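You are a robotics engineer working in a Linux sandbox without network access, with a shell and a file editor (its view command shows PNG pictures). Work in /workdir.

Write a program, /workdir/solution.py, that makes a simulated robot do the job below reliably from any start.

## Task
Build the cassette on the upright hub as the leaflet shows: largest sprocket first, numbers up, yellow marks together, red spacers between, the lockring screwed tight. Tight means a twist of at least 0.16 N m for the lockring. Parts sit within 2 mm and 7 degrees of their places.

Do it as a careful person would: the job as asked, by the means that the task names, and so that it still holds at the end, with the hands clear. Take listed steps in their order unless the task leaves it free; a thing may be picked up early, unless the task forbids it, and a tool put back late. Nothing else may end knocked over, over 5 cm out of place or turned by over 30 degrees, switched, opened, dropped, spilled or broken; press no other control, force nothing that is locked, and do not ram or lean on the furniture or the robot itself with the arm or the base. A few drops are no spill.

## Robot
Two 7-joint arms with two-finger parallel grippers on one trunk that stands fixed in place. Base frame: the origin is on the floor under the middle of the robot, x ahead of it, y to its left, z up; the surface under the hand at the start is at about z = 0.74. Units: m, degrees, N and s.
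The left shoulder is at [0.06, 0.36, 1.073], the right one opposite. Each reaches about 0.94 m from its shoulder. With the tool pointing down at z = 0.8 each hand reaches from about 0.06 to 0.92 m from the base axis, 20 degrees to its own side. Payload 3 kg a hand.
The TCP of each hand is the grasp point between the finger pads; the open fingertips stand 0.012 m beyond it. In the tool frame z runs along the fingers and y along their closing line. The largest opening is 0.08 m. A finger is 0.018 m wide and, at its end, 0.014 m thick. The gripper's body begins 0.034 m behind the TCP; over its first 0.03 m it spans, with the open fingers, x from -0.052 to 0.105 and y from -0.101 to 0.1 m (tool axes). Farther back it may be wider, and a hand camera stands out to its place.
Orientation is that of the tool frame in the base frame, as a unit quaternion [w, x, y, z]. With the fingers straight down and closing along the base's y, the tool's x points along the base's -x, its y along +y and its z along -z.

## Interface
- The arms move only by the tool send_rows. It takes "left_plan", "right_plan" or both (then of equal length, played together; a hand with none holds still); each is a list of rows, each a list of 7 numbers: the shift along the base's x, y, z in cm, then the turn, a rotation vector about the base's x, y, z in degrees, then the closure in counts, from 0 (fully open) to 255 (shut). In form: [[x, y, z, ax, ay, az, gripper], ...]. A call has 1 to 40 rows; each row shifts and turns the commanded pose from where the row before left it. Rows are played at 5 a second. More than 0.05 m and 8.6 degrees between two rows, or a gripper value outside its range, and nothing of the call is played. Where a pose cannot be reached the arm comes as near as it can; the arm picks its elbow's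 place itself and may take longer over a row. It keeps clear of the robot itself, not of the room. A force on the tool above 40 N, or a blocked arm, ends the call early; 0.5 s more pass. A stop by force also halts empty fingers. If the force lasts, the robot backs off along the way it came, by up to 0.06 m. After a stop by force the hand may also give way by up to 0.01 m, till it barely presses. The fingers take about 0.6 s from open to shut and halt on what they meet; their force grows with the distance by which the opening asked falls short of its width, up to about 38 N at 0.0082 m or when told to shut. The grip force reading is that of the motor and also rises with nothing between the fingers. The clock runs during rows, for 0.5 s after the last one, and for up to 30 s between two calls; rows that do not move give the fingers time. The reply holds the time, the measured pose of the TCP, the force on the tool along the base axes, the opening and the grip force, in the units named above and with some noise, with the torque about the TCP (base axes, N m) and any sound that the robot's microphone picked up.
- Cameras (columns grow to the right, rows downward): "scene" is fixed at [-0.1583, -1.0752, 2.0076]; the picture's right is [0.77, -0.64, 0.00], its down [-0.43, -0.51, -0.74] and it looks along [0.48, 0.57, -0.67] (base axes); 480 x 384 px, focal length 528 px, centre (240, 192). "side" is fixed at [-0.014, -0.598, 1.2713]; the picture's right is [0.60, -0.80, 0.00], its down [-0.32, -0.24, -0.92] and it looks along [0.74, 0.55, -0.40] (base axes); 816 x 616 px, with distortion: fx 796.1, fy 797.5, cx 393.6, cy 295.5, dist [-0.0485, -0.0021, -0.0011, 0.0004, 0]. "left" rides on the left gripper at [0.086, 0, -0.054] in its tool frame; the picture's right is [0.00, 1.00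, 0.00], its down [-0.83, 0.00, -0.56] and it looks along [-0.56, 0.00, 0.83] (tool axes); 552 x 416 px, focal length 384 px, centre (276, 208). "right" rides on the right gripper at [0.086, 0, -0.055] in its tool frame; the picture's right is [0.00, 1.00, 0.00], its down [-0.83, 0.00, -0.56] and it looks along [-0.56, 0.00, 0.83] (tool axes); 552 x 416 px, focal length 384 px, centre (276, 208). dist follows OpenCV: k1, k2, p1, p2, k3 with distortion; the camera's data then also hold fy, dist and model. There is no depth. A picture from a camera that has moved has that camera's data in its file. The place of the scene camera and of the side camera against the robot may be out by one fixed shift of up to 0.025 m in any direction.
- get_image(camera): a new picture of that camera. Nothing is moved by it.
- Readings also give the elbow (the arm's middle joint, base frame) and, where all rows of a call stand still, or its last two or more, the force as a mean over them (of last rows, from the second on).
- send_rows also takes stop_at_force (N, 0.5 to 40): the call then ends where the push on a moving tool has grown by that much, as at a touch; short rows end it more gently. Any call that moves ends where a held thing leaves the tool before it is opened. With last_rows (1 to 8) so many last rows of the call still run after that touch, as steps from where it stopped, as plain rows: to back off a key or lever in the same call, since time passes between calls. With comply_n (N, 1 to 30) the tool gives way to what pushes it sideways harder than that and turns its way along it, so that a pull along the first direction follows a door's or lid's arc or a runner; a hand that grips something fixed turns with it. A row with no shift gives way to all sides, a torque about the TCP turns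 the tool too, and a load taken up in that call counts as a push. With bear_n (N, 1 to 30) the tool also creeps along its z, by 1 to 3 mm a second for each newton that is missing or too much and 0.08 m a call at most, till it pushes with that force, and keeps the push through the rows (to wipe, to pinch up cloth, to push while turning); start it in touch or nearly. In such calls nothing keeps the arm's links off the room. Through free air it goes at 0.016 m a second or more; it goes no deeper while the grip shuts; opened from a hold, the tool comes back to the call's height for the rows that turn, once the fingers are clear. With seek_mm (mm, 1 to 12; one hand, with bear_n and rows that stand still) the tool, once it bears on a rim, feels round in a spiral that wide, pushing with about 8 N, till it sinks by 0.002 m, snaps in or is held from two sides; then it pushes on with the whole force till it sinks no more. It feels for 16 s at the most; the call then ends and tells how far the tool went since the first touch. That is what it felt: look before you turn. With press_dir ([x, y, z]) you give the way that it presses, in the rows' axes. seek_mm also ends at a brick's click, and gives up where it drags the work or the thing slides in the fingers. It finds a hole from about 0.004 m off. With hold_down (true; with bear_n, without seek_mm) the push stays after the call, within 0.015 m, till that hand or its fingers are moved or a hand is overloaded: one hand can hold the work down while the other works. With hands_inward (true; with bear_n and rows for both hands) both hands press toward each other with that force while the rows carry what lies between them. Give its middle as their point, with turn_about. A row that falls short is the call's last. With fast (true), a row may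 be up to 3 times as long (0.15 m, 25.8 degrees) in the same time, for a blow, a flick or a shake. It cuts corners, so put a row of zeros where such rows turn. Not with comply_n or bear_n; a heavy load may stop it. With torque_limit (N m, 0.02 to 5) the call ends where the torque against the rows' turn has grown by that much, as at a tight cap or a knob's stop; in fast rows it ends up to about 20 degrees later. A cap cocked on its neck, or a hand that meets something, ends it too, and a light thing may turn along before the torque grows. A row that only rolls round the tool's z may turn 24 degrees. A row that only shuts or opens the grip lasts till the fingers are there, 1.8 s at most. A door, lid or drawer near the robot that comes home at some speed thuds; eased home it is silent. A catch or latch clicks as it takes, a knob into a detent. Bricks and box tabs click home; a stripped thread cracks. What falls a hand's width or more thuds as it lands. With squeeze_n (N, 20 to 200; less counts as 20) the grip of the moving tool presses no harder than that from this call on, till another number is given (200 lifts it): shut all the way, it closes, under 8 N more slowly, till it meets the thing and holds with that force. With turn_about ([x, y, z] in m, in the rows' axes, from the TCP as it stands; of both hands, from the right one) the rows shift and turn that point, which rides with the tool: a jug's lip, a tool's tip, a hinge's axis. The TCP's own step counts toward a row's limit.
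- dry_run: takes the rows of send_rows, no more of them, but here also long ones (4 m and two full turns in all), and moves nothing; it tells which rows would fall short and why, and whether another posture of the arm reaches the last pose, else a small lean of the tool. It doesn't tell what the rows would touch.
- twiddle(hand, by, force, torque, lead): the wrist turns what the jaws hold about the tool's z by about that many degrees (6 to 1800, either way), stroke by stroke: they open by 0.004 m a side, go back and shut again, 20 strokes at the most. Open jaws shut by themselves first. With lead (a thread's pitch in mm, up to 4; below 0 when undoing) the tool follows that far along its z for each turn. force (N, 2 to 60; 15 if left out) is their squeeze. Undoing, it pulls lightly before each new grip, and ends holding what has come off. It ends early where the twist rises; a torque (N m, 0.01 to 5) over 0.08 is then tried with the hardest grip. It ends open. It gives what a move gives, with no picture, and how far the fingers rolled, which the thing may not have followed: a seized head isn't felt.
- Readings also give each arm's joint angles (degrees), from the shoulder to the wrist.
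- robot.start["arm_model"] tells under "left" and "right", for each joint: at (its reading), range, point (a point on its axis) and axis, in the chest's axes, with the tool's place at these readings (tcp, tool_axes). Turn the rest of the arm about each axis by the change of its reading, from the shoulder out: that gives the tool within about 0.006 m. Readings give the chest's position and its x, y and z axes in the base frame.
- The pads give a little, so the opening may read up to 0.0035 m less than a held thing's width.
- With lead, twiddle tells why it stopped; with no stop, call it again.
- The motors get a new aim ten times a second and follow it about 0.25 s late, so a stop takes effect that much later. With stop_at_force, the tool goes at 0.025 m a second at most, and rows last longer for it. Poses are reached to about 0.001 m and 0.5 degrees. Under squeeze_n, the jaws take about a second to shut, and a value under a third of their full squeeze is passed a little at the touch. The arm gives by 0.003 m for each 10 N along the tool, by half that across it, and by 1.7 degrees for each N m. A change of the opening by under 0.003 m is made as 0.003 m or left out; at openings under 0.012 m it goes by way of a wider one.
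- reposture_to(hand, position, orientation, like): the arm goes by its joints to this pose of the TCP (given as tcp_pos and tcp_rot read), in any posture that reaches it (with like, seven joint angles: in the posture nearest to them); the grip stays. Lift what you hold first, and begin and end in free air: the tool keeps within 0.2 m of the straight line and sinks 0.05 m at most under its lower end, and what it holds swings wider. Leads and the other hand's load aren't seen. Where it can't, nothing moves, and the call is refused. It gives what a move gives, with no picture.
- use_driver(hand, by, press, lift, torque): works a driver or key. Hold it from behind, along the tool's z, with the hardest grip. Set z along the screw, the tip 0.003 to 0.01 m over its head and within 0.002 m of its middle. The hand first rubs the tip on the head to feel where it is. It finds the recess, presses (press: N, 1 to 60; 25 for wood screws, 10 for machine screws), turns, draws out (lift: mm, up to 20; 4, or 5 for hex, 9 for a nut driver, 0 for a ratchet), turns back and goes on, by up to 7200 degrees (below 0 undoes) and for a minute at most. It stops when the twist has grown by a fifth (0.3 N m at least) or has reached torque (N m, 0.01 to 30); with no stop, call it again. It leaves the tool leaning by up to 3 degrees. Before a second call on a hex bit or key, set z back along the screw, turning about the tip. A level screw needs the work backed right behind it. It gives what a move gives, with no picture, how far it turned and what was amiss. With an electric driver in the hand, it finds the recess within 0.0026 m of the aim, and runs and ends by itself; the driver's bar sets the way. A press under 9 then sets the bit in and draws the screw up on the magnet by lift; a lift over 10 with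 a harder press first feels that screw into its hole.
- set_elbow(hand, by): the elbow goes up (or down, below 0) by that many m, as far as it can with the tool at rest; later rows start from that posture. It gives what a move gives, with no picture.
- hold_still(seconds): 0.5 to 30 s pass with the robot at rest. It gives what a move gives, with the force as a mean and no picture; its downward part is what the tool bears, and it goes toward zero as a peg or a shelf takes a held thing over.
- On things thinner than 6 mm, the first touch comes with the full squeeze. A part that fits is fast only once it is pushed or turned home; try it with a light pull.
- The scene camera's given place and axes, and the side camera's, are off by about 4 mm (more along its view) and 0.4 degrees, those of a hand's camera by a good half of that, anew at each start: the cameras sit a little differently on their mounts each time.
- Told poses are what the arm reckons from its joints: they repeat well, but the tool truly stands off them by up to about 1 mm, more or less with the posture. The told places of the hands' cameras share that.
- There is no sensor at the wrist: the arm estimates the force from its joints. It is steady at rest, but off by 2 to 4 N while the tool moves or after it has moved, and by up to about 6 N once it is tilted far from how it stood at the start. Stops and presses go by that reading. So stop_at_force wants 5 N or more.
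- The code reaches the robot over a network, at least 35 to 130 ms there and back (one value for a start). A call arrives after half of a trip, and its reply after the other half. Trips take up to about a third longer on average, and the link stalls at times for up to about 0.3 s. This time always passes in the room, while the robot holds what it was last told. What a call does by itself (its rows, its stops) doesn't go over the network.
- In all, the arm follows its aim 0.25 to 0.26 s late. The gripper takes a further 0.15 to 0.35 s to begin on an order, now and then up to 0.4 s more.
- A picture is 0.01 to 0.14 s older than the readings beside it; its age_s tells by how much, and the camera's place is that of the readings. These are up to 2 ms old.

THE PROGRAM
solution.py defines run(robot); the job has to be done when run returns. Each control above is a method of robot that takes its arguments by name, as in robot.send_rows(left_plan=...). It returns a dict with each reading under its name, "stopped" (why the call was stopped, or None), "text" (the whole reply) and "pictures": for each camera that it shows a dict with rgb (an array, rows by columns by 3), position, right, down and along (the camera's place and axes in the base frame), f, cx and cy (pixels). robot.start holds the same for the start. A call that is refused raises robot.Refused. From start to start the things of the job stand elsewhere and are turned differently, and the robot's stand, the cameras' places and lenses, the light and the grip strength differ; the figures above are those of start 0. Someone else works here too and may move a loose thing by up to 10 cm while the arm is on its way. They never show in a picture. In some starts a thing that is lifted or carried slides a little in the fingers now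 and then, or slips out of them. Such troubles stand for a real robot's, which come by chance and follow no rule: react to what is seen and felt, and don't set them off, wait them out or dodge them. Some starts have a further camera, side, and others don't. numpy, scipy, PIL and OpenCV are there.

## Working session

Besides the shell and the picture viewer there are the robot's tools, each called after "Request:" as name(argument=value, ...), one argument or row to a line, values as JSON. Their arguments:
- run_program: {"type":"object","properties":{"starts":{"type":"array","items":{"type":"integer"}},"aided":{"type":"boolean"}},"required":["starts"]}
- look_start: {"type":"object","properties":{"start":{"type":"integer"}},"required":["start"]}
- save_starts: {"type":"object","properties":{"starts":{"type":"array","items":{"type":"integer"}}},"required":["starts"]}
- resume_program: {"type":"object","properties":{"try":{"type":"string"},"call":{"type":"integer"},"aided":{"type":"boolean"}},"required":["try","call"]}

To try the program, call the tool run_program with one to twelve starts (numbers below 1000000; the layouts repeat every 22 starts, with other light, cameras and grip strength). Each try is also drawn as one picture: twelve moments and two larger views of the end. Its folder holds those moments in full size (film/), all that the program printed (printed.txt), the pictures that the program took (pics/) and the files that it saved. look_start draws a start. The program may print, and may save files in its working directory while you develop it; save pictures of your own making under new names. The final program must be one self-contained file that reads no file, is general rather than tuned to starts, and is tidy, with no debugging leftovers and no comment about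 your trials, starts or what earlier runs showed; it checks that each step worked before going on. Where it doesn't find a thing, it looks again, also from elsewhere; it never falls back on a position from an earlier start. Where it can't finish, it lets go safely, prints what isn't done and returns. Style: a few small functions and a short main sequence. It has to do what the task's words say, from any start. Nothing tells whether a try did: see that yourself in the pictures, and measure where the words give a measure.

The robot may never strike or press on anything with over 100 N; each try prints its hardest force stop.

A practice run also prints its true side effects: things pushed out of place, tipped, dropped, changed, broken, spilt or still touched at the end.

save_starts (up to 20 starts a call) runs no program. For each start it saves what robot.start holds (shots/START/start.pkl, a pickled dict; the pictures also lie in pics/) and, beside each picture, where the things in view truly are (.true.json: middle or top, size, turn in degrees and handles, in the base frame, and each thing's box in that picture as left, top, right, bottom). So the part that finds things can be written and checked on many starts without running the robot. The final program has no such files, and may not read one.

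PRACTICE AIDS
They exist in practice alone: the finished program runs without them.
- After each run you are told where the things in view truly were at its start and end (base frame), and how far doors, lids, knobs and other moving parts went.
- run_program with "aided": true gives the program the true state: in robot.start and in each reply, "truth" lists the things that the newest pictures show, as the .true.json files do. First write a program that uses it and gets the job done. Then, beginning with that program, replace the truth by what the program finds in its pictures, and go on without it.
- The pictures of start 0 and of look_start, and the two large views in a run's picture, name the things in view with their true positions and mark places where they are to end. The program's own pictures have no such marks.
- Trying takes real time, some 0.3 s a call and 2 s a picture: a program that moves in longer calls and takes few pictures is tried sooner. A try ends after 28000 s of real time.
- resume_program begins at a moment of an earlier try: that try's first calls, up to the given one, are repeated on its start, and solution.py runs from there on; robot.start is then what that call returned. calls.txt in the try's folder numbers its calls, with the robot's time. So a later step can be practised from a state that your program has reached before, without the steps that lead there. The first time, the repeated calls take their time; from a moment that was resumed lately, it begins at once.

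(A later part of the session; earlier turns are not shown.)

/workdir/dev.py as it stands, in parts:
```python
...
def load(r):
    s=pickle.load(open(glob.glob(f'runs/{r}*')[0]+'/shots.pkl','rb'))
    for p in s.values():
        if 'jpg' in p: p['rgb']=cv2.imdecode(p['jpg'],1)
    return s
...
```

```bash
cd /workdir && cat src/e_pick.py src/f_fit.py
```

```text
# ---------------------------------------------------------------- taking parts

PINCH_PITCH, PINCH_DEPTH = 62, 0.014


def leaning_planes(sprocket, at):
    """The planes in which a sprocket near `at` may lie: level, or with one side up on its post."""
    tilt = np.degrees(np.arcsin((POST - MAT - 0.0013) / sprocket.radius))
    flat = Pose([at[0], at[1], POST + sprocket.thickness])
    return [flat] + [flat.turned(heading(side + 90), tilt) + UP * 0.002 for side in range(0, 360, 6)]


def inspect(hand, sprocket, pose):
    """Measures a big sprocket from close by."""
    view = hand.look_at(pose.at, 0.17, [hand.edgewise(azimuth(-pose.x), pitch) for pitch in (90, 80, 70, 60)])
    pose, quality = measure(view, sprocket, leaning_planes(sprocket, pose.at), reach=0.035) if view else (None, 0)
    log('inspect', sprocket.name, pose, quality)
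    if quality < 0.6:
        raise Setback(f'{sprocket.name} is not where it was')
    return pose


def tip_over(hand, sprocket, pose):
    """Pushes the marked side up and over with one finger, till the far side rests on the mat."""
    ahead, opening = heading(azimuth(-pose.x)), 0.055
    rim = Pose(pose.at - UP * sprocket.thickness - ahead * sprocket.radius, hand.edgewise(azimuth(ahead), 72))
    touch = rim @ Pose([0, hand.outward * opening / 2, -0.001])
    hand.opening = opening
    hand.go(touch - ahead * 0.004 + UP * 0.04)
    hand.go(touch - ahead * 0.004, step=0.01)
    push = ((0.001, 0), (0.003, 0.006), (0.008, 0.01), (0.012, 0.012), (0.004, 0.02))
    for forward, up in push:
        hand.move(touch + ahead * forward + UP * up, step=0.002)
    hand.go(touch + ahead * 0.004 + UP * 0.06)


def pinch(hand, sprocket, pose):
    """Takes a leaning sprocket by its high rim and swings it up on its foot into line with the fingers."""
    ahead = heading(azimuth(pose.z))
    uphill = sin(pose.tilt) * UP - cos(pose.tilt) * ahead
    foot, hinge = pose.at - pose.z * sprocket.thickness - uphill * sprocket.radius, np.cross(UP, ahead)

    def gap(tilt):
        return (PINCH_DEPTH * sin(PINCH_PITCH - tilt) + sprocket.thickness) / cos(PINCH_PITCH - tilt)

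    def station(tilt):
        rim = foot + turn(hinge, tilt - pose.tilt).apply(2 * sprocket.radius * uphill)
        return Pose(rim, hand.edgewise(azimuth(ahead), PINCH_PITCH)) @ Pose([0, hand.outward * gap(tilt) / 2, PINCH_DEPTH - FINGERTIP])

    start = station(pose.tilt)
    hand.opening = gap(pose.tilt) + 0.008
    hand.go(start - start.z * 0.05, start - start.z * 0.02)
    hand.go(start, step=0.004)
    hand.grip(0, squeeze_n=20)
    swing = [station(tilt) for tilt in np.linspace(pose.tilt, PINCH_PITCH, 5)]
    hand.way_back = swing[::-1]
    hand.move(*swing[1:], step=0.003)
    hand.go(swing[-1] + UP * 0.03, step=0.01, squeeze_n=200)
    log('  width', hand.width)
    if not 0.0005 < hand.width < 0.004:
        raise Setback(f'{sprocket.name} did not come with the hand')
    return swing[-1].inv() @ pose.turned(hinge, PINCH_PITCH - pose.tilt, foot)


def take_by_faces(hand, sprocket, pose):
    """Picks up a sprocket that is too wide for the jaws; gives its pose in the hand."""
    pose = inspect(hand, sprocket, pose)
    if pose.tilt < 10:
        tip_over(hand, sprocket, pose)
        pose = inspect(hand, sprocket, pose)
    if pose.tilt < 10:
        raise Setback(f'{sprocket.name} did not tip')
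    return pinch(hand, sprocket, pose)


POST_WIDTH = 0.0388     # with a smaller opening the jaws bear on a spacer's post too


def level(pose):
    return Pose(pose.at, turn(UP, azimuth(pose.x)))


def grips(part, lean):
    """The sides, counted from the part's x, from which it lies well in the jaws, and the depth of the fingertips."""
    if isinstance(part, Sprocket):
        return np.r_[126:247:20, -54:67:20], 0.0035
    return np.arange(0, 360, 45), 0.0047 + 0.00015 * lean


def plan_grip(hand, part, pose):
    """A grip across the part, leaning as little as it can, that suits both its place and the hub."""
    away, mark = azimuth(hand.hub.at - hand.shoulder), azimuth(hand.hub.x)
    for lean in range(0, 22, 3):
        sides, depth = grips(part, lean)
        for side in sorted(sides, key=lambda side: abs(wrap(side + mark - away - 20 * hand.outward))):
            slant = lean * np.sign(cos(side + mark - away))
            grip = Pose(-UP * part.thickness / 2, downward(side, slant)) @ Pose(UP * (depth - part.thickness / 2 - FINGERTIP))
            pick, place = level(pose) @ grip, hand.hub @ grip + heading(away) * 0.015
            if hand.clears_hub(pick) and hand.reaches(*hand.route(pick), at_least(pick, TRAVEL_HEIGHT), place, place - UP * 0.03):
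                log('grip', part.name, 'side', round(wrap(side + mark)), 'lean', slant)
                return grip
    raise Setback(f'{part.name} is out of reach')


def close_on(hand, part, pose, grip):
    """Shuts the jaws on the part, turning a little further each time that they meet its post."""
    wide = hand.opening
    for twist in (0, 22, -11, 11):
        goal = level(pose).turned(UP, twist) @ grip
        hand.go(goal + UP * 0.008, step=0.02)
        hand.go(goal, step=0.002, stop_at_force=10)
        hand.grip(0, squeeze_n=200)
        log('  miss', (hand.pose.at - goal.at) * 1000, 'gripped', hand.width)
        if part is not SPACER or hand.width > POST_WIDTH:
            hand.way_back = [goal]
            return
        hand.grip(wide)
    raise Setback('the fingers take the post, not the spacer')


def take_across(hand, part, pose):
    """Picks a part up by its rim; gives its pose in the hand."""
    if not isinstance(part, Sprocket):
        pose = pose.turned(UP, 45 * round(wrap(azimuth(hand.hub.x) - azimuth(pose.x)) / 45))
    grip = plan_grip(hand, part, pose)
    hand.opening = min(2 * part.radius + 0.016, WIDE_OPEN)
    hand.go(*hand.route(level(pose) @ grip + UP * 0.05))
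    pose, quality = measure(hand.look(), part, [pose], reach=0.02, play=0.0003 if part is LOCKRING else 0.003)
    log('take', part.name, pose, quality)
    if quality < 0.55:
        raise Setback(f'{part.name} is not where it was')
    close_on(hand, part, pose, grip)
    hand.go(hand.aim + UP * 0.01, hand.aim + UP * 0.03, step=0.005)
    log('  width', hand.width)
    if abs(hand.width - 2 * part.radius) > 0.005:
        raise Setback(f'{part.name} did not come with the hand')
    return grip.inv()


# ---------------------------------------------------------------- building the stack

FIRST_SEAT = 0.0374         # from the axle's end down to the shoulder that bears the stack
FINGER_THICKNESS = 0.014
WRIST_OVER = [45, 48, -12, 100, -135, 60, 70]       # joint angles with the wrist above a level tool


def seat_height(stack):
    """The height of the top of these parts on the hub, from the axle's end."""
    return sum(part.thickness for part in stack) - FIRST_SEAT


def hub_in(view, eyes):
    """The hub's pose as this picture has it."""
    end, quality = measure(view, AXLE, [eyes.hub], reach=0.003, play=0.0002, lean=0.01)
    return Pose(end.at, eyes.hub.rot) if quality > 0.6 else eyes.hub


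def sight(eyes, hand, part, hold):
    """Measures the held part and the axle in one picture: the part's pose in the hand, and the hub's pose."""
    view, expected = eyes.look(), hand.pose @ hold
    pose, quality = follow(view, part, [expected.turned(hand.pose.y, angle) for angle in (0, -7, 7)], 0.015)
    hub = hub_in(view, eyes)
    log('  sight rel', (pose.at - hub.at) * 1000, 'yaw', round(wrap(azimuth(pose.x) - azimuth(eyes.hub.x)), 1), 'tilt', round(pose.tilt, 1), round(azimuth(pose.z)), round(quality, 2), 'axle', (hub.at - eyes.hub.at) * 1000, 'moved', (expected.inv() @ pose).at * 1000)
    if quality < 0.35 or hand.width < 0.0005:
        raise Setback(f'{part.name} is not in the hand')
    return hand.pose.inv() @ pose, hub


def centre(eyes, hand, part, hold, height):
    """Brings the held part level over the hub, mark to groove, its top at this height."""
    for _ in range(4):
        hold, hub = sight(eyes, hand, part, hold)
        error = (hub + UP * height).inv() @ hand.pose @ hold
        if np.hypot(*error.at[:2]) < 0.0006 and abs(error.at[2]) < 0.002 and error.rot.magnitude() < 0.025:
            break
        hand.go((hub + UP * height) @ hold.inv(), step=0.004)
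    return hold, hub


def thread_on(eyes, hand, part, hold, release):
    """Lowers the held part onto the splines till its top is at the height `release`."""
    on_rim = part.thickness - AXLE_RISE
    for attempt in range(5):
        hold, hub = centre(eyes, hand, part, hold, on_rim + 0.002)
        through = max(on_rim - 0.003, release + 0.0008)
        hand.move((hub + UP * (through - 0.002)) @ hold.inv(), step=0.002, stop_at_force=10)
        if (hand.pose @ hold).at[2] > hub.at[2] + through and (attempt or part is not SPACER):
            hand.seek(3)
        reached = (hand.pose @ hold).at[2] - hub.at[2]
        log('  reached', (hub.inv() @ hand.pose @ hold).at * 1000, 'release', release)
        if reached < through:
            hand.move(hand.pose - UP * (reached - release), step=0.004, stop_at_force=10)
            return
        hand.go((hub + UP * (on_rim + 0.004)) @ hold.inv(), step=0.004)
    raise Setback(f'{part.name} does not go onto the splines')


def watch_hub(eyes, distance):
    view = eyes.look_at(eyes.hub.at, distance, eyes.stances((0, 10), (0, 16), (30, 10), (60, -5), (0, 25)))
    if not view:
        raise Setback('the hub cannot be watched')
    return view


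def put_on_by_faces(bench, hand, sprocket, hold):
    """Threads a pinched sprocket on under the other hand's camera, and draws the fingers out sideways."""
    eyes = bench.other(hand)
    goal = (eyes.hub + UP * 0.012) @ hold.inv()
    hand.go(at_least(hand.aim, 1.0), Pose([0.65, 0.25 * hand.outward, 1.08], hand.aim.rot))
    hand.reposture(Pose([0.65, goal.at[1], 1.08], goal.rot), WRIST_OVER)
    hand.go(*hand.route(goal))
    watch_hub(eyes, 0.2)
    room = FINGER_THICKNESS + 0.004 - SPACER.thickness if bench.stack else 0.001
    thread_on(eyes, hand, sprocket, hold, seat_height(bench.stack + [sprocket]) + room)
    hand.release(0.006, 0.06)
    eyes.park()


def put_on_across(bench, hand, part, hold):
    """Threads a part on under the hand's own camera and lets it go just over its seat."""
    hand.go(*hand.route((hand.hub + UP * (part.thickness + 0.004)) @ hold.inv()))
    grip = hold.inv()
    corner = FINGERTIP * -grip.z[2] + 0.009 * abs(grip.x[2]) - grip.at[2]
    below = part.thickness + SPACER.thickness * (part is not SPACER)
    thread_on(hand, hand, part, hold, seat_height(bench.stack + [part]) + max(0, corner - below + 0.0005))
    hand.release(2 * part.radius + 0.008, 0)
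    hand.go(hand.aim + UP * 0.05, step=0.01)


def on_hub(hand, part, seat):
    """Looks for the part on the hub: its pose as seen from its seat, and the quality of the fit."""
    view = watch_hub(hand, 0.16)
    seat = hub_in(view, hand) + UP * seat
    rises = np.arange(0, hand.hub.at[2] - seat.at[2] + 0.006, 0.004)
    slants = [seat] + [seat.turned(heading(side), 10) for side in range(0, 360, 45)]
    pose, quality = follow(view, part, [plane + UP * rise for rise in rises for plane in slants], 0.003)
    log('SEAT', part.name, (pose.at - seat.at) * 1000, 'yaw', round(wrap(azimuth(pose.x) - azimuth(seat.x)), 1), 'tilt', round(pose.tilt, 1), round(azimuth(pose.z)), round(quality, 2))
    return seat.inv() @ pose, quality


def press(hand, direction, height, opening):
    """Straddles the hub along this azimuth and presses down; gives the tool's pose as it bears."""
    side = (hand.outward * (direction + 90) + 10) % 180 - 10
    over = Pose(hand.hub.at + UP * FINGERTIP, hand.stances((side, 0))[0])
    hand.opening = opening
    hand.go(*hand.route(over + UP * 0.025))
    hand.go(over + UP * 0.015)
    hand.touch(over + UP * (height - 0.007))
    bearing = over + UP * (hand.pose.at[2] - over.at[2])
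    log('  pressed', (bearing.at[2] - over.at[2] - height) * 1000)
    hand.release(opening + 0.006, 0.05)
    return bearing


def settle(bench, part):
    """Sees that the part lies on its seat, and presses it home if it hangs on the splines."""
    hand, seat = bench.nearest, seat_height(bench.stack + [part])
    for attempt in range(4):
        error, quality = on_hub(hand, part, seat)
        if quality > 0.45 and abs(error.at[2]) < 0.0015 and error.tilt < 3.5 and abs(azimuth(error.x)) < 5:
            return hand.park()
        press(hand, azimuth(hand.hub.x) + azimuth(error.z) + 20 * attempt, seat, 2 * SPLINE_RADIUS + 0.003)
    raise Setback(f'{part.name} does not lie on its seat')


def choose(bench, part):
    """A loose part of this kind and the hand on its side; the hand that is farther from the hub comes first."""
    choices = [(bench.hands[int(pose.at[1] < bench.nearest.hub.at[1])], pose) for kind, pose in bench.loose if kind is part]
    if not choices:
        raise Setback(f'{part.name} was not found')
    hand, pose = min(choices, key=lambda choice: choice[0] is bench.nearest)
    bench.loose.remove((part, pose))
    log('=====', part.name, hand.side)
    return hand, pose


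def fit(bench, part):
    hand, pose = choose(bench, part)
    if 2 * part.radius > WIDE_OPEN:
        put_on_by_faces(bench, hand, part, take_by_faces(hand, part, pose))
    else:
        put_on_across(bench, hand, part, take_across(hand, part, pose))
    hand.park()
    settle(bench, part)
    bench.stack.append(part)
```

```bash
cd /workdir && cat src/z_dev.py x2.py mk.py dev.py sh.py
```

```text
import pickle,base64
np.set_printoptions(suppress=True,linewidth=170,precision=2)
shots={};TRUTH=[None];NCALL=[0];LOG=open('log.txt','w')
def sp(p): return f"{(p.at*1000).round(2)} yaw {azimuth(p.x):.1f} tilt {p.tilt:.1f}@{azimuth(p.z):.0f}"
def log(*a): print(*[sp(x) if isinstance(x,Pose) else round(float(x),4) if isinstance(x,float) else x for x in a],file=LOG,flush=True)
def look(self):
    r=self.robot.get_image(camera=self.side);pic=r['pictures'][self.side];TRUTH[0]=r.get('truth')
    shots[len(shots)]=dict(pic,rgb=None,jpg=cv2.imencode('.png',pic['rgb'])[1],mount=self.mount.copy(),side=self.side,hub=pk(self.hub),tool=pk(self.pose));LOG.write(f'[{len(shots)-1}]')
    return View(pic,self.mount,self.hub)
Hand.look=look
def log_call(self,o):
    l=self.reading;k=self.side;t=l['text']
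    odd=l['stopped'] or ('short' in t and t[max(0,t.index('short')-40):][:80].replace('\n',' '))
    if 'sound' in t.lower(): log('   SOUND',t[t.lower().index('sound'):][:100].replace('\n',' '))
    if odd or VERBOSE or 'seek_mm' in o: log(f"   {k} t={l['clock']} {(self.pose.at*1000).round(1)} F{l[k+'_wrist_force']} w{self.width} {'SEEK' if 'seek_mm' in o else ''} {l.get(f'the {k} tool went since the first touch','')} {(odd or '').split('; the commanded pose')[0].replace('the force on the tool changed by as much as was asked','FORCE')}")
def log_miss(self,goal,whole):
    miss=goal.inv()@self.pose
    if whole and (np.linalg.norm(miss.at)>.002 or miss.rot.magnitude()>.025): log('   MISS',self.side,(self.pose.at-goal.at)*1000,np.degrees(miss.rot.magnitude()),self.pose.at*1000)
VERBOSE=False
def save(): pickle.dump(shots,open('shots.pkl','wb'))
PARTS={p.name:p for p in SPROCKETS+[SPACER,LOCKRING]}
def pk(p): return p and (p.at,p.rot.as_quat())
def up(p): return p and Pose(p[0],Rotation.from_quat(p[1]))
def dump(b,name):
    log('STATE',name,'clock',max(h.reading['clock'] for h in b.hands))
    pickle.dump(dict(hands=[(h.mount,pk(h.hub),h.home_joints,h.opening) for h in b.hands],loose=[(k.name,pk(p)) for k,p in b.loose],stack=[k.name for k in b.stack]),open(f'state_{name}.pkl','wb'))
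def restore(b,s):
    s=pickle.loads(base64.b64decode(s))
    for h,(m,hub,j,o) in zip(b.hands,s['hands']): h.mount,h.hub,h.home_joints,h.opening=m,up(hub),j,o
    b.loose=[(PARTS[k],up(p)) for k,p in s['loose']];b.stack=[PARTS[k] for k in s['stack']]
def tw(hand,floor,**k):
    r=hand.reading=hand.robot.twiddle(hand=hand.side,**k);hand.aim=hand.pose
    log('TW',k,(hand.pose.at-floor.at)*1000,180-hand.pose.tilt,hand.width,r['clock'],'|',r['stopped'],'|',{k:v for k,v in r.items() if not k.startswith(('left','right','text','chest','clock','stopped','pictures'))})
    return r
def lock(b):
    hand=b.nearest;hub=hand.hub;top=seat_height(b.stack)
    floor=press(hand,30*hand.outward,top,.042);hand.park()
    pose=[p for k,p in b.loose if k is LOCKRING][0]
    hold=take_across(hand,LOCKRING,pose)
    hand.look()
    hand.go(*hand.route((hub+UP*.018)@hold.inv()));hand.look()
    hand.go((hub+UP*.014)@hold.inv())
    hand.touch((hub+UP*.000)@hold.inv());log('ring',hub.inv()@hand.pose@hold);hand.look()
    hand.release(.05,0);hand.go(hand.aim+UP*.05)
    on_hub(hand,LOCKRING_ON_STEEL,top+.004)
    hand.go(*hand.route(floor+UP*.03))
    for k in range(9):
        t=max(.0018,.0058-.001*k)
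        hand.grip(.048);hand.go(floor+UP*t,step=.005);log('  start',(hand.pose.at-floor.at)*1000)
        r=tw(hand,floor,by=360,force=20,torque=.25,lead=1 if t>.0027 else .05);hand.look()
        if r['stopped']: log(r['text'][-420:]);break
    hand.release(.05,.05);on_hub(hand,LOCKRING_ON_STEEL,top+.004)
    t=press(hand,30*hand.outward,top+.004,.026);log('ringtop',(t.at-floor.at)*1000)
    hand.park()
def run(robot):
  try:
    b=Bench(robot)
    if STATE: restore(b,STATE)
    else: b.prepare()
    order=[p for s in SPROCKETS for p in(s,SPACER)][:-1]
    for part in order[len(b.stack):]:
        dump(b,len(b.stack));fit(b,part)
    dump(b,len(b.stack));lock(b)
  except Setback as e:
    log('SETBACK',e);print(e);[h.look() for h in b.hands];b.clear_away();b.survey()
  finally: save()
import sys,glob,base64,re
s=''.join(open(f).read() for f in sorted(glob.glob('src/[a-y]_*.py')))+open('src/z_dev.py').read()+open(sys.argv[1]).read()
st=None
if len(sys.argv)>2:
    d=glob.glob(f'runs/{sys.argv[2]}*')[0];st=base64.b64encode(open(f'{d}/state_{sys.argv[3]}.pkl','rb').read())
    t=re.search(rf'STATE {sys.argv[3]} clock (\S+)',open(d+'/log.txt').read())[1];print(d,'clock',t)
    L=open(d+'/calls.txt').read().splitlines();print(*[l[:100] for l in L if t in l[:40]][:3],sep='\n')
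open('solution.py','w').write(s+f'\nSTATE={st!r}\n');compile(s,'s','exec')
import pickle,time,glob,json
for f in sorted(glob.glob('src/[ab]_*.py')): exec(open(f).read())
from lib0 import sheet
np.set_printoptions(suppress=True,linewidth=170)
MOUNT0={'left':np.r_[np.array([-1.2,-0.59,1.11])/1000,np.radians([-0.03,0.05,-0.2])],'right':np.r_[np.array([0.77,1.94,2.44])/1000,np.radians([0.06,0.07,0.04])]}
def load(r):
    s=pickle.load(open(glob.glob(f'runs/{r}*')[0]+'/shots.pkl','rb'))
    for p in s.values():
        if 'jpg' in p: p['rgb']=cv2.imdecode(p['jpg'],1)
    return s
def sp(p): return f"{(p.at*1000).round(2)} yaw {azimuth(p.x):.1f} tilt {p.tilt:.1f}@{azimuth(p.z):.0f}"
S={s.teeth:s for s in SPROCKETS}
def overlay(pic,v,items,k=2):
    im=cv2.resize(pic['rgb'],None,fx=k,fy=k,interpolation=cv2.INTER_CUBIC)
    for part,pose in items:
        pts,nr,off=find_edges(v,part,pose,1.5)
        for (x,y),o in zip((v.project(pts)+.5)*k,off): cv2.circle(im,(int(x),int(y)),1,(0,255,0) if abs(o)<.6 else (255,0,255),-1)
        x,y=(v.project(pose.place([.02,0,0]))+.5)*k;cv2.circle(im,(int(x),int(y)),4,(0,0,255),1)
    return im
from dev import *
import sys
s=load(sys.argv[1]);names=[int(k) for k in sys.argv[2:]]
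ims=[s[k]['rgb'].copy() for k in names]
for k,i in zip(names,ims): cv2.putText(i,str(k),(5,25),0,.8,(255,255,0),2)
sheet(ims,2 if len(ims)<5 else 3,'v/a.png')
```

```bash
cd /workdir && for d in runs/028*; do echo == $d; grep -E "=====|SEAT|pressed|SEEK|SETBACK|gripped|TW|ring|grip |MISS|short" $d/log.txt | cut -c1-170 | head -120; done | head -330
```

```text
== runs/028_start3
lockring [636.17  85.89 748.45] yaw 0.0 tilt 2.3@165 0.9833
===== sprocket 28 left
[40]SEAT sprocket 28 [-0.14  0.12 -0.11] yaw -0.4 tilt 0.1 127 0.99
===== spacer right
grip spacer side 0 lean 15.0
  miss [0.33 0.12 0.69] gripped 0.0406
[44]SEAT spacer [-0.3  -0.25 -0.28] yaw -0.0 tilt 2.1 -24 0.92
===== sprocket 26 right
[50]SEAT sprocket 26 [-0.2  -0.01 -0.14] yaw 0.0 tilt 0.2 -87 0.82
===== spacer right
grip spacer side 0 lean 15.0
  miss [-0.26 -0.2  -0.24] gripped 0.0406
[54]SEAT spacer [-0.37  0.31 -1.04] yaw 0.4 tilt 3.4 -177 0.94
===== sprocket 24 right
[60]SEAT sprocket 24 [-0.03  0.08 -0.17] yaw 0.3 tilt 0.2 -81 0.8
===== spacer right
grip spacer side -135 lean -12.0
  miss [-0.16  0.1  -0.44] gripped 0.0406
[64]SEAT spacer [ 0.1  -0.22  0.63] yaw -0.0 tilt 4.0 -39 0.86
  pressed -0.482
[65]SEAT spacer [-0.7  -0.18 -1.36] yaw -0.1 tilt 5.4 -11 0.95
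  pressed -0.282
[66]SEAT spacer [-0.    0.04 -0.56] yaw -0.0 tilt 1.5 -126 0.87
===== sprocket 22 left
[72]SEAT sprocket 22 [-0.17 -0.21  0.1 ] yaw 0.1 tilt 0.3 -72 0.83
===== spacer right
grip spacer side -135 lean -12.0
  miss [0.31 0.69 0.26] gripped 0.0406
[76]SEAT spacer [-0.9   0.24  3.43] yaw -1.3 tilt 9.7 60 1.0
  pressed 0.758
[77]SEAT spacer [-1.06  0.26  1.65] yaw 0.0 tilt 12.2 59 1.0
  pressed -0.142
[78]SEAT spacer [-0.47  0.24 -0.78] yaw -0.0 tilt 0.2 -153 0.94
===== sprocket 20 right
[84]SEAT sprocket 20 [0.11 0.16 8.42] yaw 0.2 tilt 8.9 1 0.83
  pressed -0.042
[85]SEAT sprocket 20 [ 0.54 -0.09  0.08] yaw -0.2 tilt 0.4 -35 0.87
===== spacer left
grip spacer side 0 lean 0.0
  miss [-0.19  0.18 -0.02] gripped 0.0404
   MISS left [ 0.46 -0.63  3.6 ] 0.4746 [767.9  84.4 909.7]
[93]SEAT spacer [-0.52  0.03 -1.04] yaw 0.4 tilt 2.5 -26 1.0
===== sprocket 18 left
grip sprocket 18 side 6 lean 0.0
  miss [-0.25  0.08 -0.49] gripped 0.0773
[97]SEAT sprocket 18 [ 0.16 -0.07  0.28] yaw -0.2 tilt 0.3 -83 0.86
===== spacer left
grip spacer side 0 lean 0.0
  miss [0.09 0.02 0.15] gripped 0.0404
[103]SEAT spacer [-0.84 -0.08 -1.67] yaw 0.0 tilt 2.8 172 0.98
  pressed -0.762
[104]SEAT spacer [ 0.03 -0.14 -0.01] yaw 0.7 tilt 2.1 154 0.83
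===== sprocket 16 right
grip sprocket 16 side 26 lean 12.0
  miss [-0.36  0.18 -0.44] gripped 0.0691
SETBACK the right hand was held up
lockring [634.24  84.26 748.31] yaw -0.0 tilt 1.8@-107 1.0
== runs/028_start4
lockring [583.4  -85.8  748.31] yaw 0.0 tilt 0.9@148 0.9833
   MISS left [-1.54  0.03 -0.75] 1.6438 [758.6 -69.  979.7]
===== sprocket 28 left
[40]SEAT sprocket 28 [ 0.11 -0.13  0.64] yaw 0.1 tilt 0.3 -105 0.98
===== spacer left
grip spacer side -44 lean 9.0
  miss [0.15 0.38 0.01] gripped 0.0401
[44]SEAT spacer [-0.34 -0.21 -0.79] yaw 0.3 tilt 2.5 -146 0.98
===== sprocket 26 right
[50]SEAT sprocket 26 [-0.23 -0.13  0.04] yaw -0.1 tilt 0.5 -67 0.81
===== spacer left
grip spacer side 1 lean 12.0
  miss [ 0.06 -0.36  0.46] gripped 0.0401
[54]SEAT spacer [-0.29 -0.06 -0.9 ] yaw -0.0 tilt 2.9 174 0.96
===== sprocket 24 right
[60]SEAT sprocket 24 [-0.    0.11  0.12] yaw -0.0 tilt 0.7 -55 0.83
===== spacer left
grip spacer side -44 lean 9.0
  miss [ 0.25 -0.    0.38] gripped 0.0401
[64]SEAT spacer [-0.37 -0.16 -0.54] yaw 0.0 tilt 0.8 -123 0.91
===== sprocket 22 left
[70]SEAT sprocket 22 [ 0.1  -0.21  0.81] yaw -0.5 tilt 0.8 -52 0.87
===== spacer left
grip spacer side 136 lean -9.0
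  miss [0.11 0.29 0.06] gripped 0.0401
   MISS left [-0.18  0.01  4.73] 0.4707 [766.9 -63.9 909.6]
[78]SEAT spacer [-0.69  0.31 -0.43] yaw -0.0 tilt 1.8 173 1.0
===== sprocket 20 right
[84]SEAT sprocket 20 [ 0.24 -0.2   8.08] yaw 0.3 tilt 10.1 -3 0.74
  pressed 0.8712
[85]SEAT sprocket 20 [-0.12 -0.18  0.37] yaw 0.6 tilt 0.8 -49 0.89
===== spacer right
grip spacer side 0 lean 0.0
  miss [ 0.22 -0.46  0.92] gripped 0.0401
[89]SEAT spacer [-0.76 -0.17 -1.09] yaw -0.0 tilt 1.3 -171 1.0
===== sprocket 18 left
grip sprocket 18 side -13 lean 9.0
  miss [0.65 0.19 0.27] gripped 0.0766
[93]SEAT sprocket 18 [-0.19 -0.26  0.18] yaw 0.7 tilt 1.0 -40 0.89
===== spacer right
grip spacer side 0 lean 0.0
  miss [-0.57 -0.5   0.12] gripped 0.0401
[97]SEAT spacer [-0.49  0.18 -0.13] yaw -0.0 tilt 2.3 178 0.94
===== sprocket 16 right
grip sprocket 16 side 6 lean 0.0
  miss [-0.19 -0.15  0.48] gripped 0.0691
[101]SEAT sprocket 16 [-0.19  0.02  0.52] yaw 0.2 tilt 1.1 -34 0.93
===== spacer right
grip spacer side 0 lean 0.0
  miss [-0.05  0.09  0.17] gripped 0.0401
[105]SEAT spacer [-0.26  0.25 -0.22] yaw 0.2 tilt 0.9 50 0.86
===== sprocket 14 left
grip sprocket 14 side 147 lean -9.0
  miss [ 0.05 -0.39  0.03] gripped 0.0607
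[109]SEAT sprocket 14 [0.11 0.25 0.53] yaw 0.1 tilt 1.2 -28 0.91
===== spacer right
grip spacer side 0 lean 0.0
  miss [0.01 0.29 0.13] gripped 0.0401
[113]SEAT spacer [-0.85  0.26 -0.57] yaw -0.0 tilt 1.4 -170 0.97
===== sprocket 12 left
grip sprocket 12 side -13 lean 9.0
  miss [ 0.04 -0.51 -0.57] gripped 0.0527
[117]SEAT sprocket 12 [ 0.48 -0.07  0.87] yaw 0.6 tilt 1.4 -11 0.97
  pressed 0.9312
grip lockring side 0 lean 0.0
[118]take lockring [580.57 -87.21 748.24] yaw 180.0 tilt 2.9@-174 0.8167
  miss [-0.27 -0.49  0.06] gripped 0.0395
ring [-0.35  0.32  6.61] yaw 0.2 tilt 0.4@-71
[121][122]SEAT lockring [ 2.4  -0.24  5.8 ] yaw -0.3 tilt 1.1 -70 0.85
TW {'by': 360, 'force': 20, 'torque': 0.25, 'lead': 1} [1.23 0.13 5.  ] 0.4725 0.0603 1090.5 | None | {'fingers rolled': 360.0, 'strokes': 4}
TW {'by': 360, 'force': 20, 'torque': 0.25, 'lead': 1} [ 0.83 -0.27  4.2 ] 0.5733 0.0598 1124.4 | None | {'fingers rolled': 360.0, 'strokes': 4}
TW {'by': 360, 'force': 20, 'torque': 0.25, 'lead': 1} [0.93 0.03 3.6 ] 0.5124 0.0588 1157.8 | None | {'fingers rolled': 360.0, 'strokes': 4}
TW {'by': 360, 'force': 20, 'torque': 0.25, 'lead': 1} [ 0.83 -0.27  1.9 ] 0.6685 0.0588 1191.3 | None | {'fingers rolled': 360.0, 'strokes': 4}
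TW {'by': 360, 'force': 20, 'torque': 0.25, 'lead': 0.05} [0.93 0.13 0.7 ] 0.1146 0.0588 1225.5 | None | {'fingers rolled': 360.0, 'strokes': 4}
TW {'by': 360, 'force': 20, 'torque': 0.25, 'lead': 0.05} [1.13 0.03 1.2 ] 0.6482 0.0588 1267.6 | the twist at the wrist rose to the torque asked for | {'fingers rolled':
[129]SEAT lockring [-0.56  0.02 -0.18] yaw 0.2 tilt 0.5 81 0.92
  pressed 2.2312
ringtop [0.  0.  5.3]
== runs/028_start6
lockring [652.69  61.88 748.29] yaw -0.1 tilt 3.8@172 1.0
   MISS left [-2.54 -0.03 -1.51] 0.4295 [766.9 -10.7 979.4]
   MISS left [ 2.59 -0.9   1.57] 0.1234 [761.   -4.1 981.4]
===== sprocket 28 left
   left t=240.2 [711.4 -15.5 861.7] F[-4.5, -2.8, 4.4] w0.0014 SEEK [-0.0004, -0.0006, -0.0377] stopped in row 5 (left hand): it sank and bears again, or is held from two
[40]SEAT sprocket 28 [-0.36 -0.08 -0.53] yaw 0.4 tilt 0.1 26 1.0
===== spacer left
grip spacer side 0 lean 3.0
  miss [-0.22  0.02  0.03] gripped 0.0405
[44]SEAT spacer [-0.39 -0.13 -0.77] yaw -0.0 tilt 1.6 175 0.94
===== sprocket 26 right
   MISS right [-3.32  0.99 -0.4 ] 1.4835 [ 863.6 -386.4  861.7]
[52]SEAT sprocket 26 [-0.4   0.02 -0.14] yaw 0.5 tilt 0.2 -10 0.91
===== spacer left
grip spacer side 0 lean 3.0
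  miss [-0.35 -0.48  0.53] gripped 0.0405
[58]SEAT spacer [-0.65  0.05 -0.62] yaw -0.0 tilt 0.7 102 1.0
===== sprocket 24 right
   MISS right [0.95 0.36 3.95] 0.7594 [720.9 -17.8 899. ]
   right t=491.1 [720.  -19.6 887.6] F[-0.1, -1.5, -3.0] w0.0014 SEEK [-0.0008, -0.0018, -0.0115] stopped in row 5 (right hand): it sank and bears again, or is held from 
[64]SEAT sprocket 24 [-0.05  0.03 -0.1 ] yaw 0.4 tilt 0.2 -19 0.92
===== spacer left
grip spacer side 0 lean 3.0
  miss [-0.54 -0.59 -0.06] gripped 0.0405
[68]SEAT spacer [-0.53 -0.26 -0.62] yaw 0.1 tilt 2.7 -169 1.0
===== sprocket 22 left
   left t=610.4 [722.8 -15.1 893.2] F[-4.6, -2.0, 6.8] w0.0014 SEEK [-0.0014, -0.0012, -0.0067] stopped in row 5 (left hand): it sank and bears again, or is held from two
[75]SEAT sprocket 22 [-0.45 -0.26  0.02] yaw 0.5 tilt 0.3 -36 0.91
===== spacer left
grip spacer side 0 lean 3.0
  miss [-0.44  0.15  0.09] gripped 0.0405
[80]SEAT spacer [-0.21 -0.03  0.18] yaw -0.2 tilt 1.3 141 0.89
===== sprocket 20 right
[86]SEAT sprocket 20 [-0.05  0.12  8.56] yaw -0.1 tilt 9.0 2 0.92
  pressed 0.5244
[87]SEAT sprocket 20 [-0.22  0.07  0.33] yaw 0.4 tilt 0.0 9 0.89
===== spacer right
grip spacer side 45 lean 0.0
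  miss [-0.71  0.62 -0.15] gripped 0.0405
[92]SEAT spacer [-0.32 -0.08 -0.42] yaw -0.4 tilt 0.9 -140 0.96
===== sprocket 18 left
grip sprocket 18 side -14 lean 3.0
  miss [-0.13 -0.25 -0.22] gripped 0.0765
[96]SEAT sprocket 18 [-0.37  0.12  0.35] yaw -0.5 tilt 0.0 -67 0.91
===== spacer right
grip spacer side 0 lean 0.0
  miss [ 0.02 -0.1  -0.34] gripped 0.0405
[100]SEAT spacer [-0.19  0.21 -0.5 ] yaw -0.0 tilt 2.0 173 0.93
===== sprocket 16 right
grip sprocket 16 side 6 lean 0.0
  miss [-0.19 -0.21 -0.26] gripped 0.0694
[104]SEAT sprocket 16 [0.11 0.05 0.29] yaw -0.0 tilt 0.1 17 0.89
===== spacer right
grip spacer side 0 lean 0.0
  miss [-0.3  -0.1   0.08] gripped 0.0405
[108]SEAT spacer [-0.32  0.32 -0.55] yaw -0.2 tilt 0.5 110 0.93
===== sprocket 14 left
grip sprocket 14 side -14 lean 3.0
  miss [ 0.05 -0.36  0.21] gripped 0.0609
   left t=977.2 [699.5 166.6 970. ] F[-1.7, 1.0, 0.5] w0.0609   nt 7 at its end (1 is at the shoulder); short by 0.016 m and 2.0 degrees) right_
SETBACK the left hand was held up
[110][111]   left t=981.3 [699.4 168.1 969.9] F[0.8, -1.0, 2.3] w0.0609   nt 7 at its end (1 is at the shoulder); short by 0.021 m and 7.0 degrees) right_
lockring [647.58  64.54 748.58] yaw 0.2 tilt 4.6@130 0.9667
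== runs/028_start7
lockring [647.16 -64.13 748.2 ] yaw -0.0 tilt 2.9@-124 1.0
   MISS left [-1.73  1.33 -0.66] 0.2345 [767.5 -10.6 980.1]
===== sprocket 28 left
[43]SEAT sprocket 28 [-0.09 -0.42 -0.63] yaw 0.7 tilt 0.3 109 1.0
===== spacer left
grip spacer side 0 lean 3.0
  miss [0.21 0.51 0.16] gripped 0.0401
[47]SEAT spacer [-0.41 -0.16 -0.04] yaw 0.0 tilt 1.5 -55 0.98
===== sprocket 26 right
[54]SEAT sprocket 26 [-0.34 -0.27 -0.4 ] yaw 0.7 tilt 0.1 71 0.86
===== spacer left
grip spacer side 0 lean 3.0
  miss [ 0.11 -0.01  0.51] gripped 0.0403
[58]SEAT spacer [-0.26 -0.32  0.15] yaw -0.0 tilt 2.2 -136 0.96
===== sprocket 24 right
   MISS right [-1.65  0.72 -1.9 ] 0.9071 [ 848.8 -208.3  860.1]
[64]SEAT sprocket 24 [-0.32 -0.11 -0.27] yaw 0.3 tilt 0.1 -46 0.81
===== spacer left
grip spacer side 0 lean 3.0
  miss [-0.03 -0.02 -0.05] gripped 0.0401
[69]SEAT spacer [-0.01 -0.45  0.1 ] yaw 0.1 tilt 1.9 151 0.93
===== sprocket 22 left
[75]SEAT sprocket 22 [-0.38 -0.16 -0.23] yaw -0.1 tilt 0.2 -44 0.88
===== spacer left
grip spacer side 0 lean 3.0
  miss [0.03 0.18 0.35] gripped 0.0401
[80]SEAT spacer [-0.68 -0.05 -1.27] yaw 0.0 tilt 0.9 162 1.0
===== sprocket 20 right
[86]SEAT sprocket 20 [ 0.08 -0.22  8.25] yaw -0.2 tilt 9.3 1 0.75
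  pressed 1.0381
[87]SEAT sprocket 20 [-0.31 -0.09  0.27] yaw 0.1 tilt 0.3 -9 0.87
===== spacer right
grip spacer side 0 lean 0.0
  miss [0.31 0.3  0.03] gripped 0.0401
[91]SEAT spacer [-0.64  0.   -0.76] yaw 0.0 tilt 2.0 154 0.95
===== sprocket 18 left
grip sprocket 18 side -14 lean 3.0
  miss [ 0.09 -0.02 -0.07] gripped 0.0764
[95]SEAT sprocket 18 [-0.    0.2   0.43] yaw 0.7 tilt 0.3 -26 0.86
===== spacer right
grip spacer side 0 lean 0.0
  miss [0.14 0.11 0.31] gripped 0.0401
[99]SEAT spacer [-1.2   0.07 -1.52] yaw 0.0 tilt 1.2 170 1.0
  pressed 0.5181
[100]SEAT spacer [-1.27  0.09 -1.58] yaw 0.0 tilt 2.2 166 1.0
  pressed 0.5181
[101]SEAT spacer [-1.5   0.17 -2.21] yaw -0.0 tilt 2.2 173 0.96
  pressed 0.5181
[102]SEAT spacer [-1.19  0.1  -1.36] yaw -0.0 tilt 2.6 176 0.98
===== sprocket 16 right
grip sprocket 16 side 6 lean 0.0
  miss [-0.33  0.27  0.12] gripped 0.0693
[106]SEAT sprocket 16 [-0.13  0.21  0.04] yaw 0.0 tilt 0.5 -11 0.89
===== spacer right
grip spacer side 45 lean 0.0
  miss [ 0.37  0.17 -0.27] gripped 0.0401
[111]SEAT spacer [-0.89 -0.21 -1.28] yaw 0.5 tilt 1.7 158 0.98
===== sprocket 14 left
grip sprocket 14 side -14 lean 3.0
  miss [ 0.02 -0.21  0.34] gripped 0.0609
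[115]SEAT sprocket 14 [ 0.07 -0.04 -0.03] yaw -0.2 tilt 0.8 18 0.95
===== spacer right
grip spacer side 0 lean 0.0
  miss [-0.36  0.14  0.76] gripped 0.0401
[119]SEAT spacer [-0.24 -0.02 -0.59] yaw -0.2 tilt 1.6 177 0.96
===== sprocket 12 left
grip sprocket 12 side -14 lean 3.0
  miss [-0.16 -0.2   0.23] gripped 0.0529
[123]SEAT sprocket 12 [-0.25 -0.08 -0.37] yaw 0.0 tilt 0.8 22 0.91
  pressed 0.8981
grip lockring side -135 lean -0.0
[124]take lockring [653.42 -64.98 748.  ] yaw 179.8 tilt 5.0@22 0.7667
  miss [-0.32 -0.02  0.  ] gripped 0.0389
ring [ 0.23 -0.51  5.58] yaw -0.1 tilt 0.1@-157
[127][128]SEAT lockring [-0.58  0.1   5.67] yaw 0.2 tilt 0.3 127 0.88
TW {'by': 360, 'force': 20, 'torque': 0.25, 'lead': 1} [-0.11  0.71  5.5 ] 0.573 0.0609 1158.1 | None | {'fingers rolled': 360.0, 'strokes': 4}
TW {'by': 360, 'force': 20, 'torque': 0.25, 'lead': 1} [-1.01 -0.49  3.  ] 0.2562 0.0609 1192.4 | None | {'fingers rolled': 360.0, 'strokes': 4}
TW {'by': 360, 'force': 20, 'torque': 0.25, 'lead': 1} [-1.11 -0.79  2.6 ] 0.3437 0.0609 1225.9 | None | {'fingers rolled': 360.0, 'strokes': 4}
TW {'by': 360, 'force': 20, 'torque': 0.25, 'lead': 1} [-1.01 -0.79  2.1 ] 0.6172 0.0609 1259.1 | None | {'fingers rolled': 360.0, 'strokes': 4}
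TW {'by': 360, 'force': 20, 'torque': 0.25, 'lead': 0.05} [-0.71 -0.09  1.1 ] 0.0 0.0609 1292.4 | None | {'fingers rolled': 360.0, 'strokes': 4}
TW {'by': 360, 'force': 20, 'torque': 0.25, 'lead': 0.05} [-0.81  0.01  0.2 ] 0.324 0.0607 1326.1 | None | {'fingers rolled': 360.0, 'strokes': 4}
TW {'by': 360, 'force': 20, 'torque': 0.25, 'lead': 0.05} [-0.71  0.31  1.9 ] 0.2562 0.0609 1342.9 | the twist at the wrist rose to the torque asked for | {'fingers rolle
[136]SEAT lockring [-0.6  -0.05 -0.44] yaw -0.1 tilt 0.4 146 0.92
  pressed 1.8981
ringtop [0. 0. 5.]
```

```bash
cd /workdir && cat kin.py; tail -22 runs/028_start6/log.txt | cut -c1-250; python - <<'E'
import pickle
s=pickle.load(open('shots/0/start.pkl','rb'))
print(s['arm_model']['left'])
E
```

```text
from dev import *
exec(open('src/c_hand.py').read())
st=pickle.load(open('shots/0/start.pkl','rb'))
AM=st['arm_model'];CH=np.array([0,0,1.073])
def fk(side,q):
    m=AM[side];T=Pose(CH);pts=[]
    for a,p,ax,qq in zip(m['at'],m['point'],m['axis'],q):
        pts.append(T.place(p));T=T@Pose([0,0,0]).turned(np.array(ax)/np.linalg.norm(ax),qq-a,np.array(p))
    return T@Pose(m['tcp'],Rotation.from_matrix(np.array(m['tool_axes']).T)),np.array(pts)
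def ik(side,goal,q0,fix=None):
    lo,hi=np.array(AM[side]['range']).T
    def f(q):
        T,_=fk(side,q);e=goal.inv()@T
        return np.r_[e.at*1000,e.rot.as_rotvec()*300,[] if fix is None else [(q[fix[0]]-fix[1])]]
    r=least_squares(f,np.clip(q0,lo+1,hi-1),bounds=(lo,hi));return r.x,np.abs(r.fun).max()
class R: start=st
L,Rt=Hand(R,'left'),Hand(R,'right')
if __name__=='__main__':
    for side,q in(('left',[86.1,95.7,-63.9,91.1,76.3,-27.6,-71.4]),('right',[88.1,99.0,-67.7,99.0,64.3,-25.6,-53.8])):
        T,p=fk(side,q);print(T.at.round(3),'elbow',p[3].round(3),'wrist',p[4].round(3))
    rng=np.random.default_rng(0)
    for h,y in((L,-.065),(L,.085),(Rt,-.085)):
      for A in(-20,-10,0,10,20):
        goal=Pose([.768,y,.89]-heading(A*h.outward)*.05,h.edgewise(A*h.outward,0));out=[]
        for k in range(25):
            lo,hi=np.array(AM[h.side]['range']).T
            q,e=ik(h.side,goal,rng.uniform(lo,hi))
            if e<.05:
                T,p=fk(h.side,q);out.append((round(p[4][2],3),p[3].round(2).tolist(),q.round().tolist()))
        print(h.side,y,A,len(out))
        for o in sorted(out,reverse=True)[::4][:5]:print('   ',*o)
===== spacer right
grip spacer side 0 lean 0.0
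[105]take spacer [ 648.8  -254.6   776.92] yaw 178.7 tilt 0.7@149 0.7917
  miss [-0.3  -0.1   0.08] gripped 0.0405
  width 0.0405
[106]  sight rel [-0.26 -0.37  5.83] yaw 0.1 tilt 0.9 -4 0.64 axle [ 0.68  0.16 -0.02] moved [-0.32  0.83 -0.45]
[107]  sight rel [0.48 0.05 2.63] yaw -0.0 tilt 0.7 61 0.63 axle [0.48 0.04 0.  ] moved [0.2  0.01 0.02]
  reached [-0.01 -0.19 -5.37] release -0.0056
[108]SEAT spacer [-0.32  0.32 -0.55] yaw -0.2 tilt 0.5 110 0.93
STATE 14 clock 957.8
===== sprocket 14 left
grip sprocket 14 side -14 lean 3.0
[109]take sprocket 14 [693.51 184.73 776.81] yaw 150.8 tilt 0.0@28 1.0
  miss [ 0.05 -0.36  0.21] gripped 0.0609
  width 0.0609
   left t=977.2 [699.5 166.6 970. ] F[-1.7, 1.0, 0.5] w0.0609   nt 7 at its end (1 is at the shoulder); short by 0.016 m and 2.0 degrees) right_
SETBACK the left hand was held up
[110][111]   left t=981.3 [699.4 168.1 969.9] F[0.8, -1.0, 2.3] w0.0609   nt 7 at its end (1 is at the shoulder); short by 0.021 m and 7.0 degrees) right_
[112][113][114][115][116][117][118][119]sprocket 12 [688.   401.09 777.74] yaw -177.1 tilt 0.2@-160 1.0
sprocket 14 [695.1  184.56 776.59] yaw 150.4 tilt 0.3@-54 1.0
spacer [ 645.41 -404.38  779.2 ] yaw -0.0 tilt 1.3@178 1.0
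lockring [647.58  64.54 748.58] yaw 0.2 tilt 4.6@130 0.9667
{'at': [13.41, 3.21, 5.66, 101.17, -0.33, 75.63, 19.17], 'range': [[-164.0, 164.0], [-99.0, 99.0], [-164.0, 164.0], [6.0, 174.0], [-164.0, 164.0], [-33.0, 179.0], [-209.0, 119.0]], 'point': [[0.06, 0.36, 0.0], [0.06, 0.36, 0.0], [0.0772, 0.3559, 0.3155], [0.1551, 0.329, 0.3109], [0.526, 0.2007, 0.2956], [0.526, 0.2007, 0.2956], [0.6091, 0.1718, 0.1886]], 'axis': [[0.0, 0.0, -1.0], [0.2319, 0.9727, 0.0], [-0.0545, 0.013, -0.9984], [0.3266, 0.9451, -0.0055], [-0.9152, 0.3177, 0.2481], [0.328, 0.9447, 0.0001], [-0.0001, -0.0001, 1.0]], 'slides': [False, False, False, False, False, False, False], 'tcp': [0.6091, 0.1718, 0.0886], 'tool_axes': [[-1.0, -0.0003, -0.0001], [-0.0003, 1.0, 0.0001], [0.0001, 0.0001, -1.0]]}
```

```bash
cd /workdir && tail -18 runs/028_start3/log.txt | cut -c1-250; grep -n "" runs/028_start3/calls.txt | tail -60 | head -30 | cut -c1-200; python - <<'E'
import pickle
s=pickle.load(open('shots/0/start.pkl','rb'))
print(s['arm_model']['right']['range'])
E
python sh.py 028_start4 118 119 120 121 122 129
```

```text
[103]SEAT spacer [-0.84 -0.08 -1.67] yaw 0.0 tilt 2.8 172 0.98
   left t=930.3 [767.   84.2 901.3] F[0.0, -0.6, 2.8] w0.0373   stopped in row 19 (left hand): FORCE
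  pressed -0.762
[104]SEAT spacer [ 0.03 -0.14 -0.01] yaw 0.7 tilt 2.1 154 0.83
STATE 12 clock 942.6
===== sprocket 16 right
grip sprocket 16 side 26 lean 12.0
[105]take sprocket 16 [ 717.98 -248.15  775.94] yaw 146.0 tilt 0.1@10 1.0
  miss [-0.36  0.18 -0.44] gripped 0.0691
   right t=956.4 [ 716.1 -247.2  801.2] F[-1.1, -2.3, -1.5] w0.0592   stopped in row 5 (right hand): the held thing left the tool
SETBACK the right hand was held up
[106][107]   right t=967.9 [ 716.1 -247.7  789.7] F[-0.2, -4.3, 0.4] w0.0   stopped in row 12 (right hand): FORCE
[108][109][110][111][112][113][114][115]sprocket 14 [708.35 251.82 776.58] yaw 148.1 tilt 0.3@132 1.0
sprocket 12 [712.11 468.56 778.  ] yaw -179.7 tilt 0.3@165 1.0
lockring [634.24  84.26 748.31] yaw -0.0 tilt 1.8@-107 1.0
sprocket 16 [ 717.71 -247.25  774.83] yaw 144.8 tilt 0.1@34 1.0
spacer [613.11 240.69 776.75] yaw -0.0 tilt 0.5@-161 0.9833
spacer [613.41 465.24 778.25] yaw -0.0 tilt 0.3@-76 0.9583
751:751 945.1 s dry_run
752:752 945.1 s dry_run
753:753 945.2 s dry_run
754:754 945.2 s dry_run
755:755 945.3 s dry_run
756:756 945.3 s dry_run
757:757 945.4 s dry_run
758:758 945.5 s dry_run
759:759 945.5 s dry_run
760:760 945.6 s dry_run
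761:761 945.6 s dry_run
762:762 945.7 s dry_run
763:763 945.7 s dry_run
764:764 945.8 s dry_run
765:765 949.4 s send_rows
766:766 949.5 s get_image
767:767 950.9 s send_rows
768:768 952.6 s send_rows
769:769 955.0 s send_rows
770:770 956.4 s send_rows
771:771 956.4 s get_image
772:772 956.5 s get_image
773:773 957.5 s send_rows
774:774 958.5 s send_rows
775:775 960.2 s send_rows
776:776 962.0 s send_rows
777:777 964.8 s send_rows
778:778 967.9 s send_rows
779:779 970.2 s send_rows
780:780 972.6 s send_rows
[[-164.0, 164.0], [-99.0, 99.0], [-164.0, 164.0], [6.0, 174.0], [-164.0, 164.0], [-33.0, 179.0], [-209.0, 119.0]]
```

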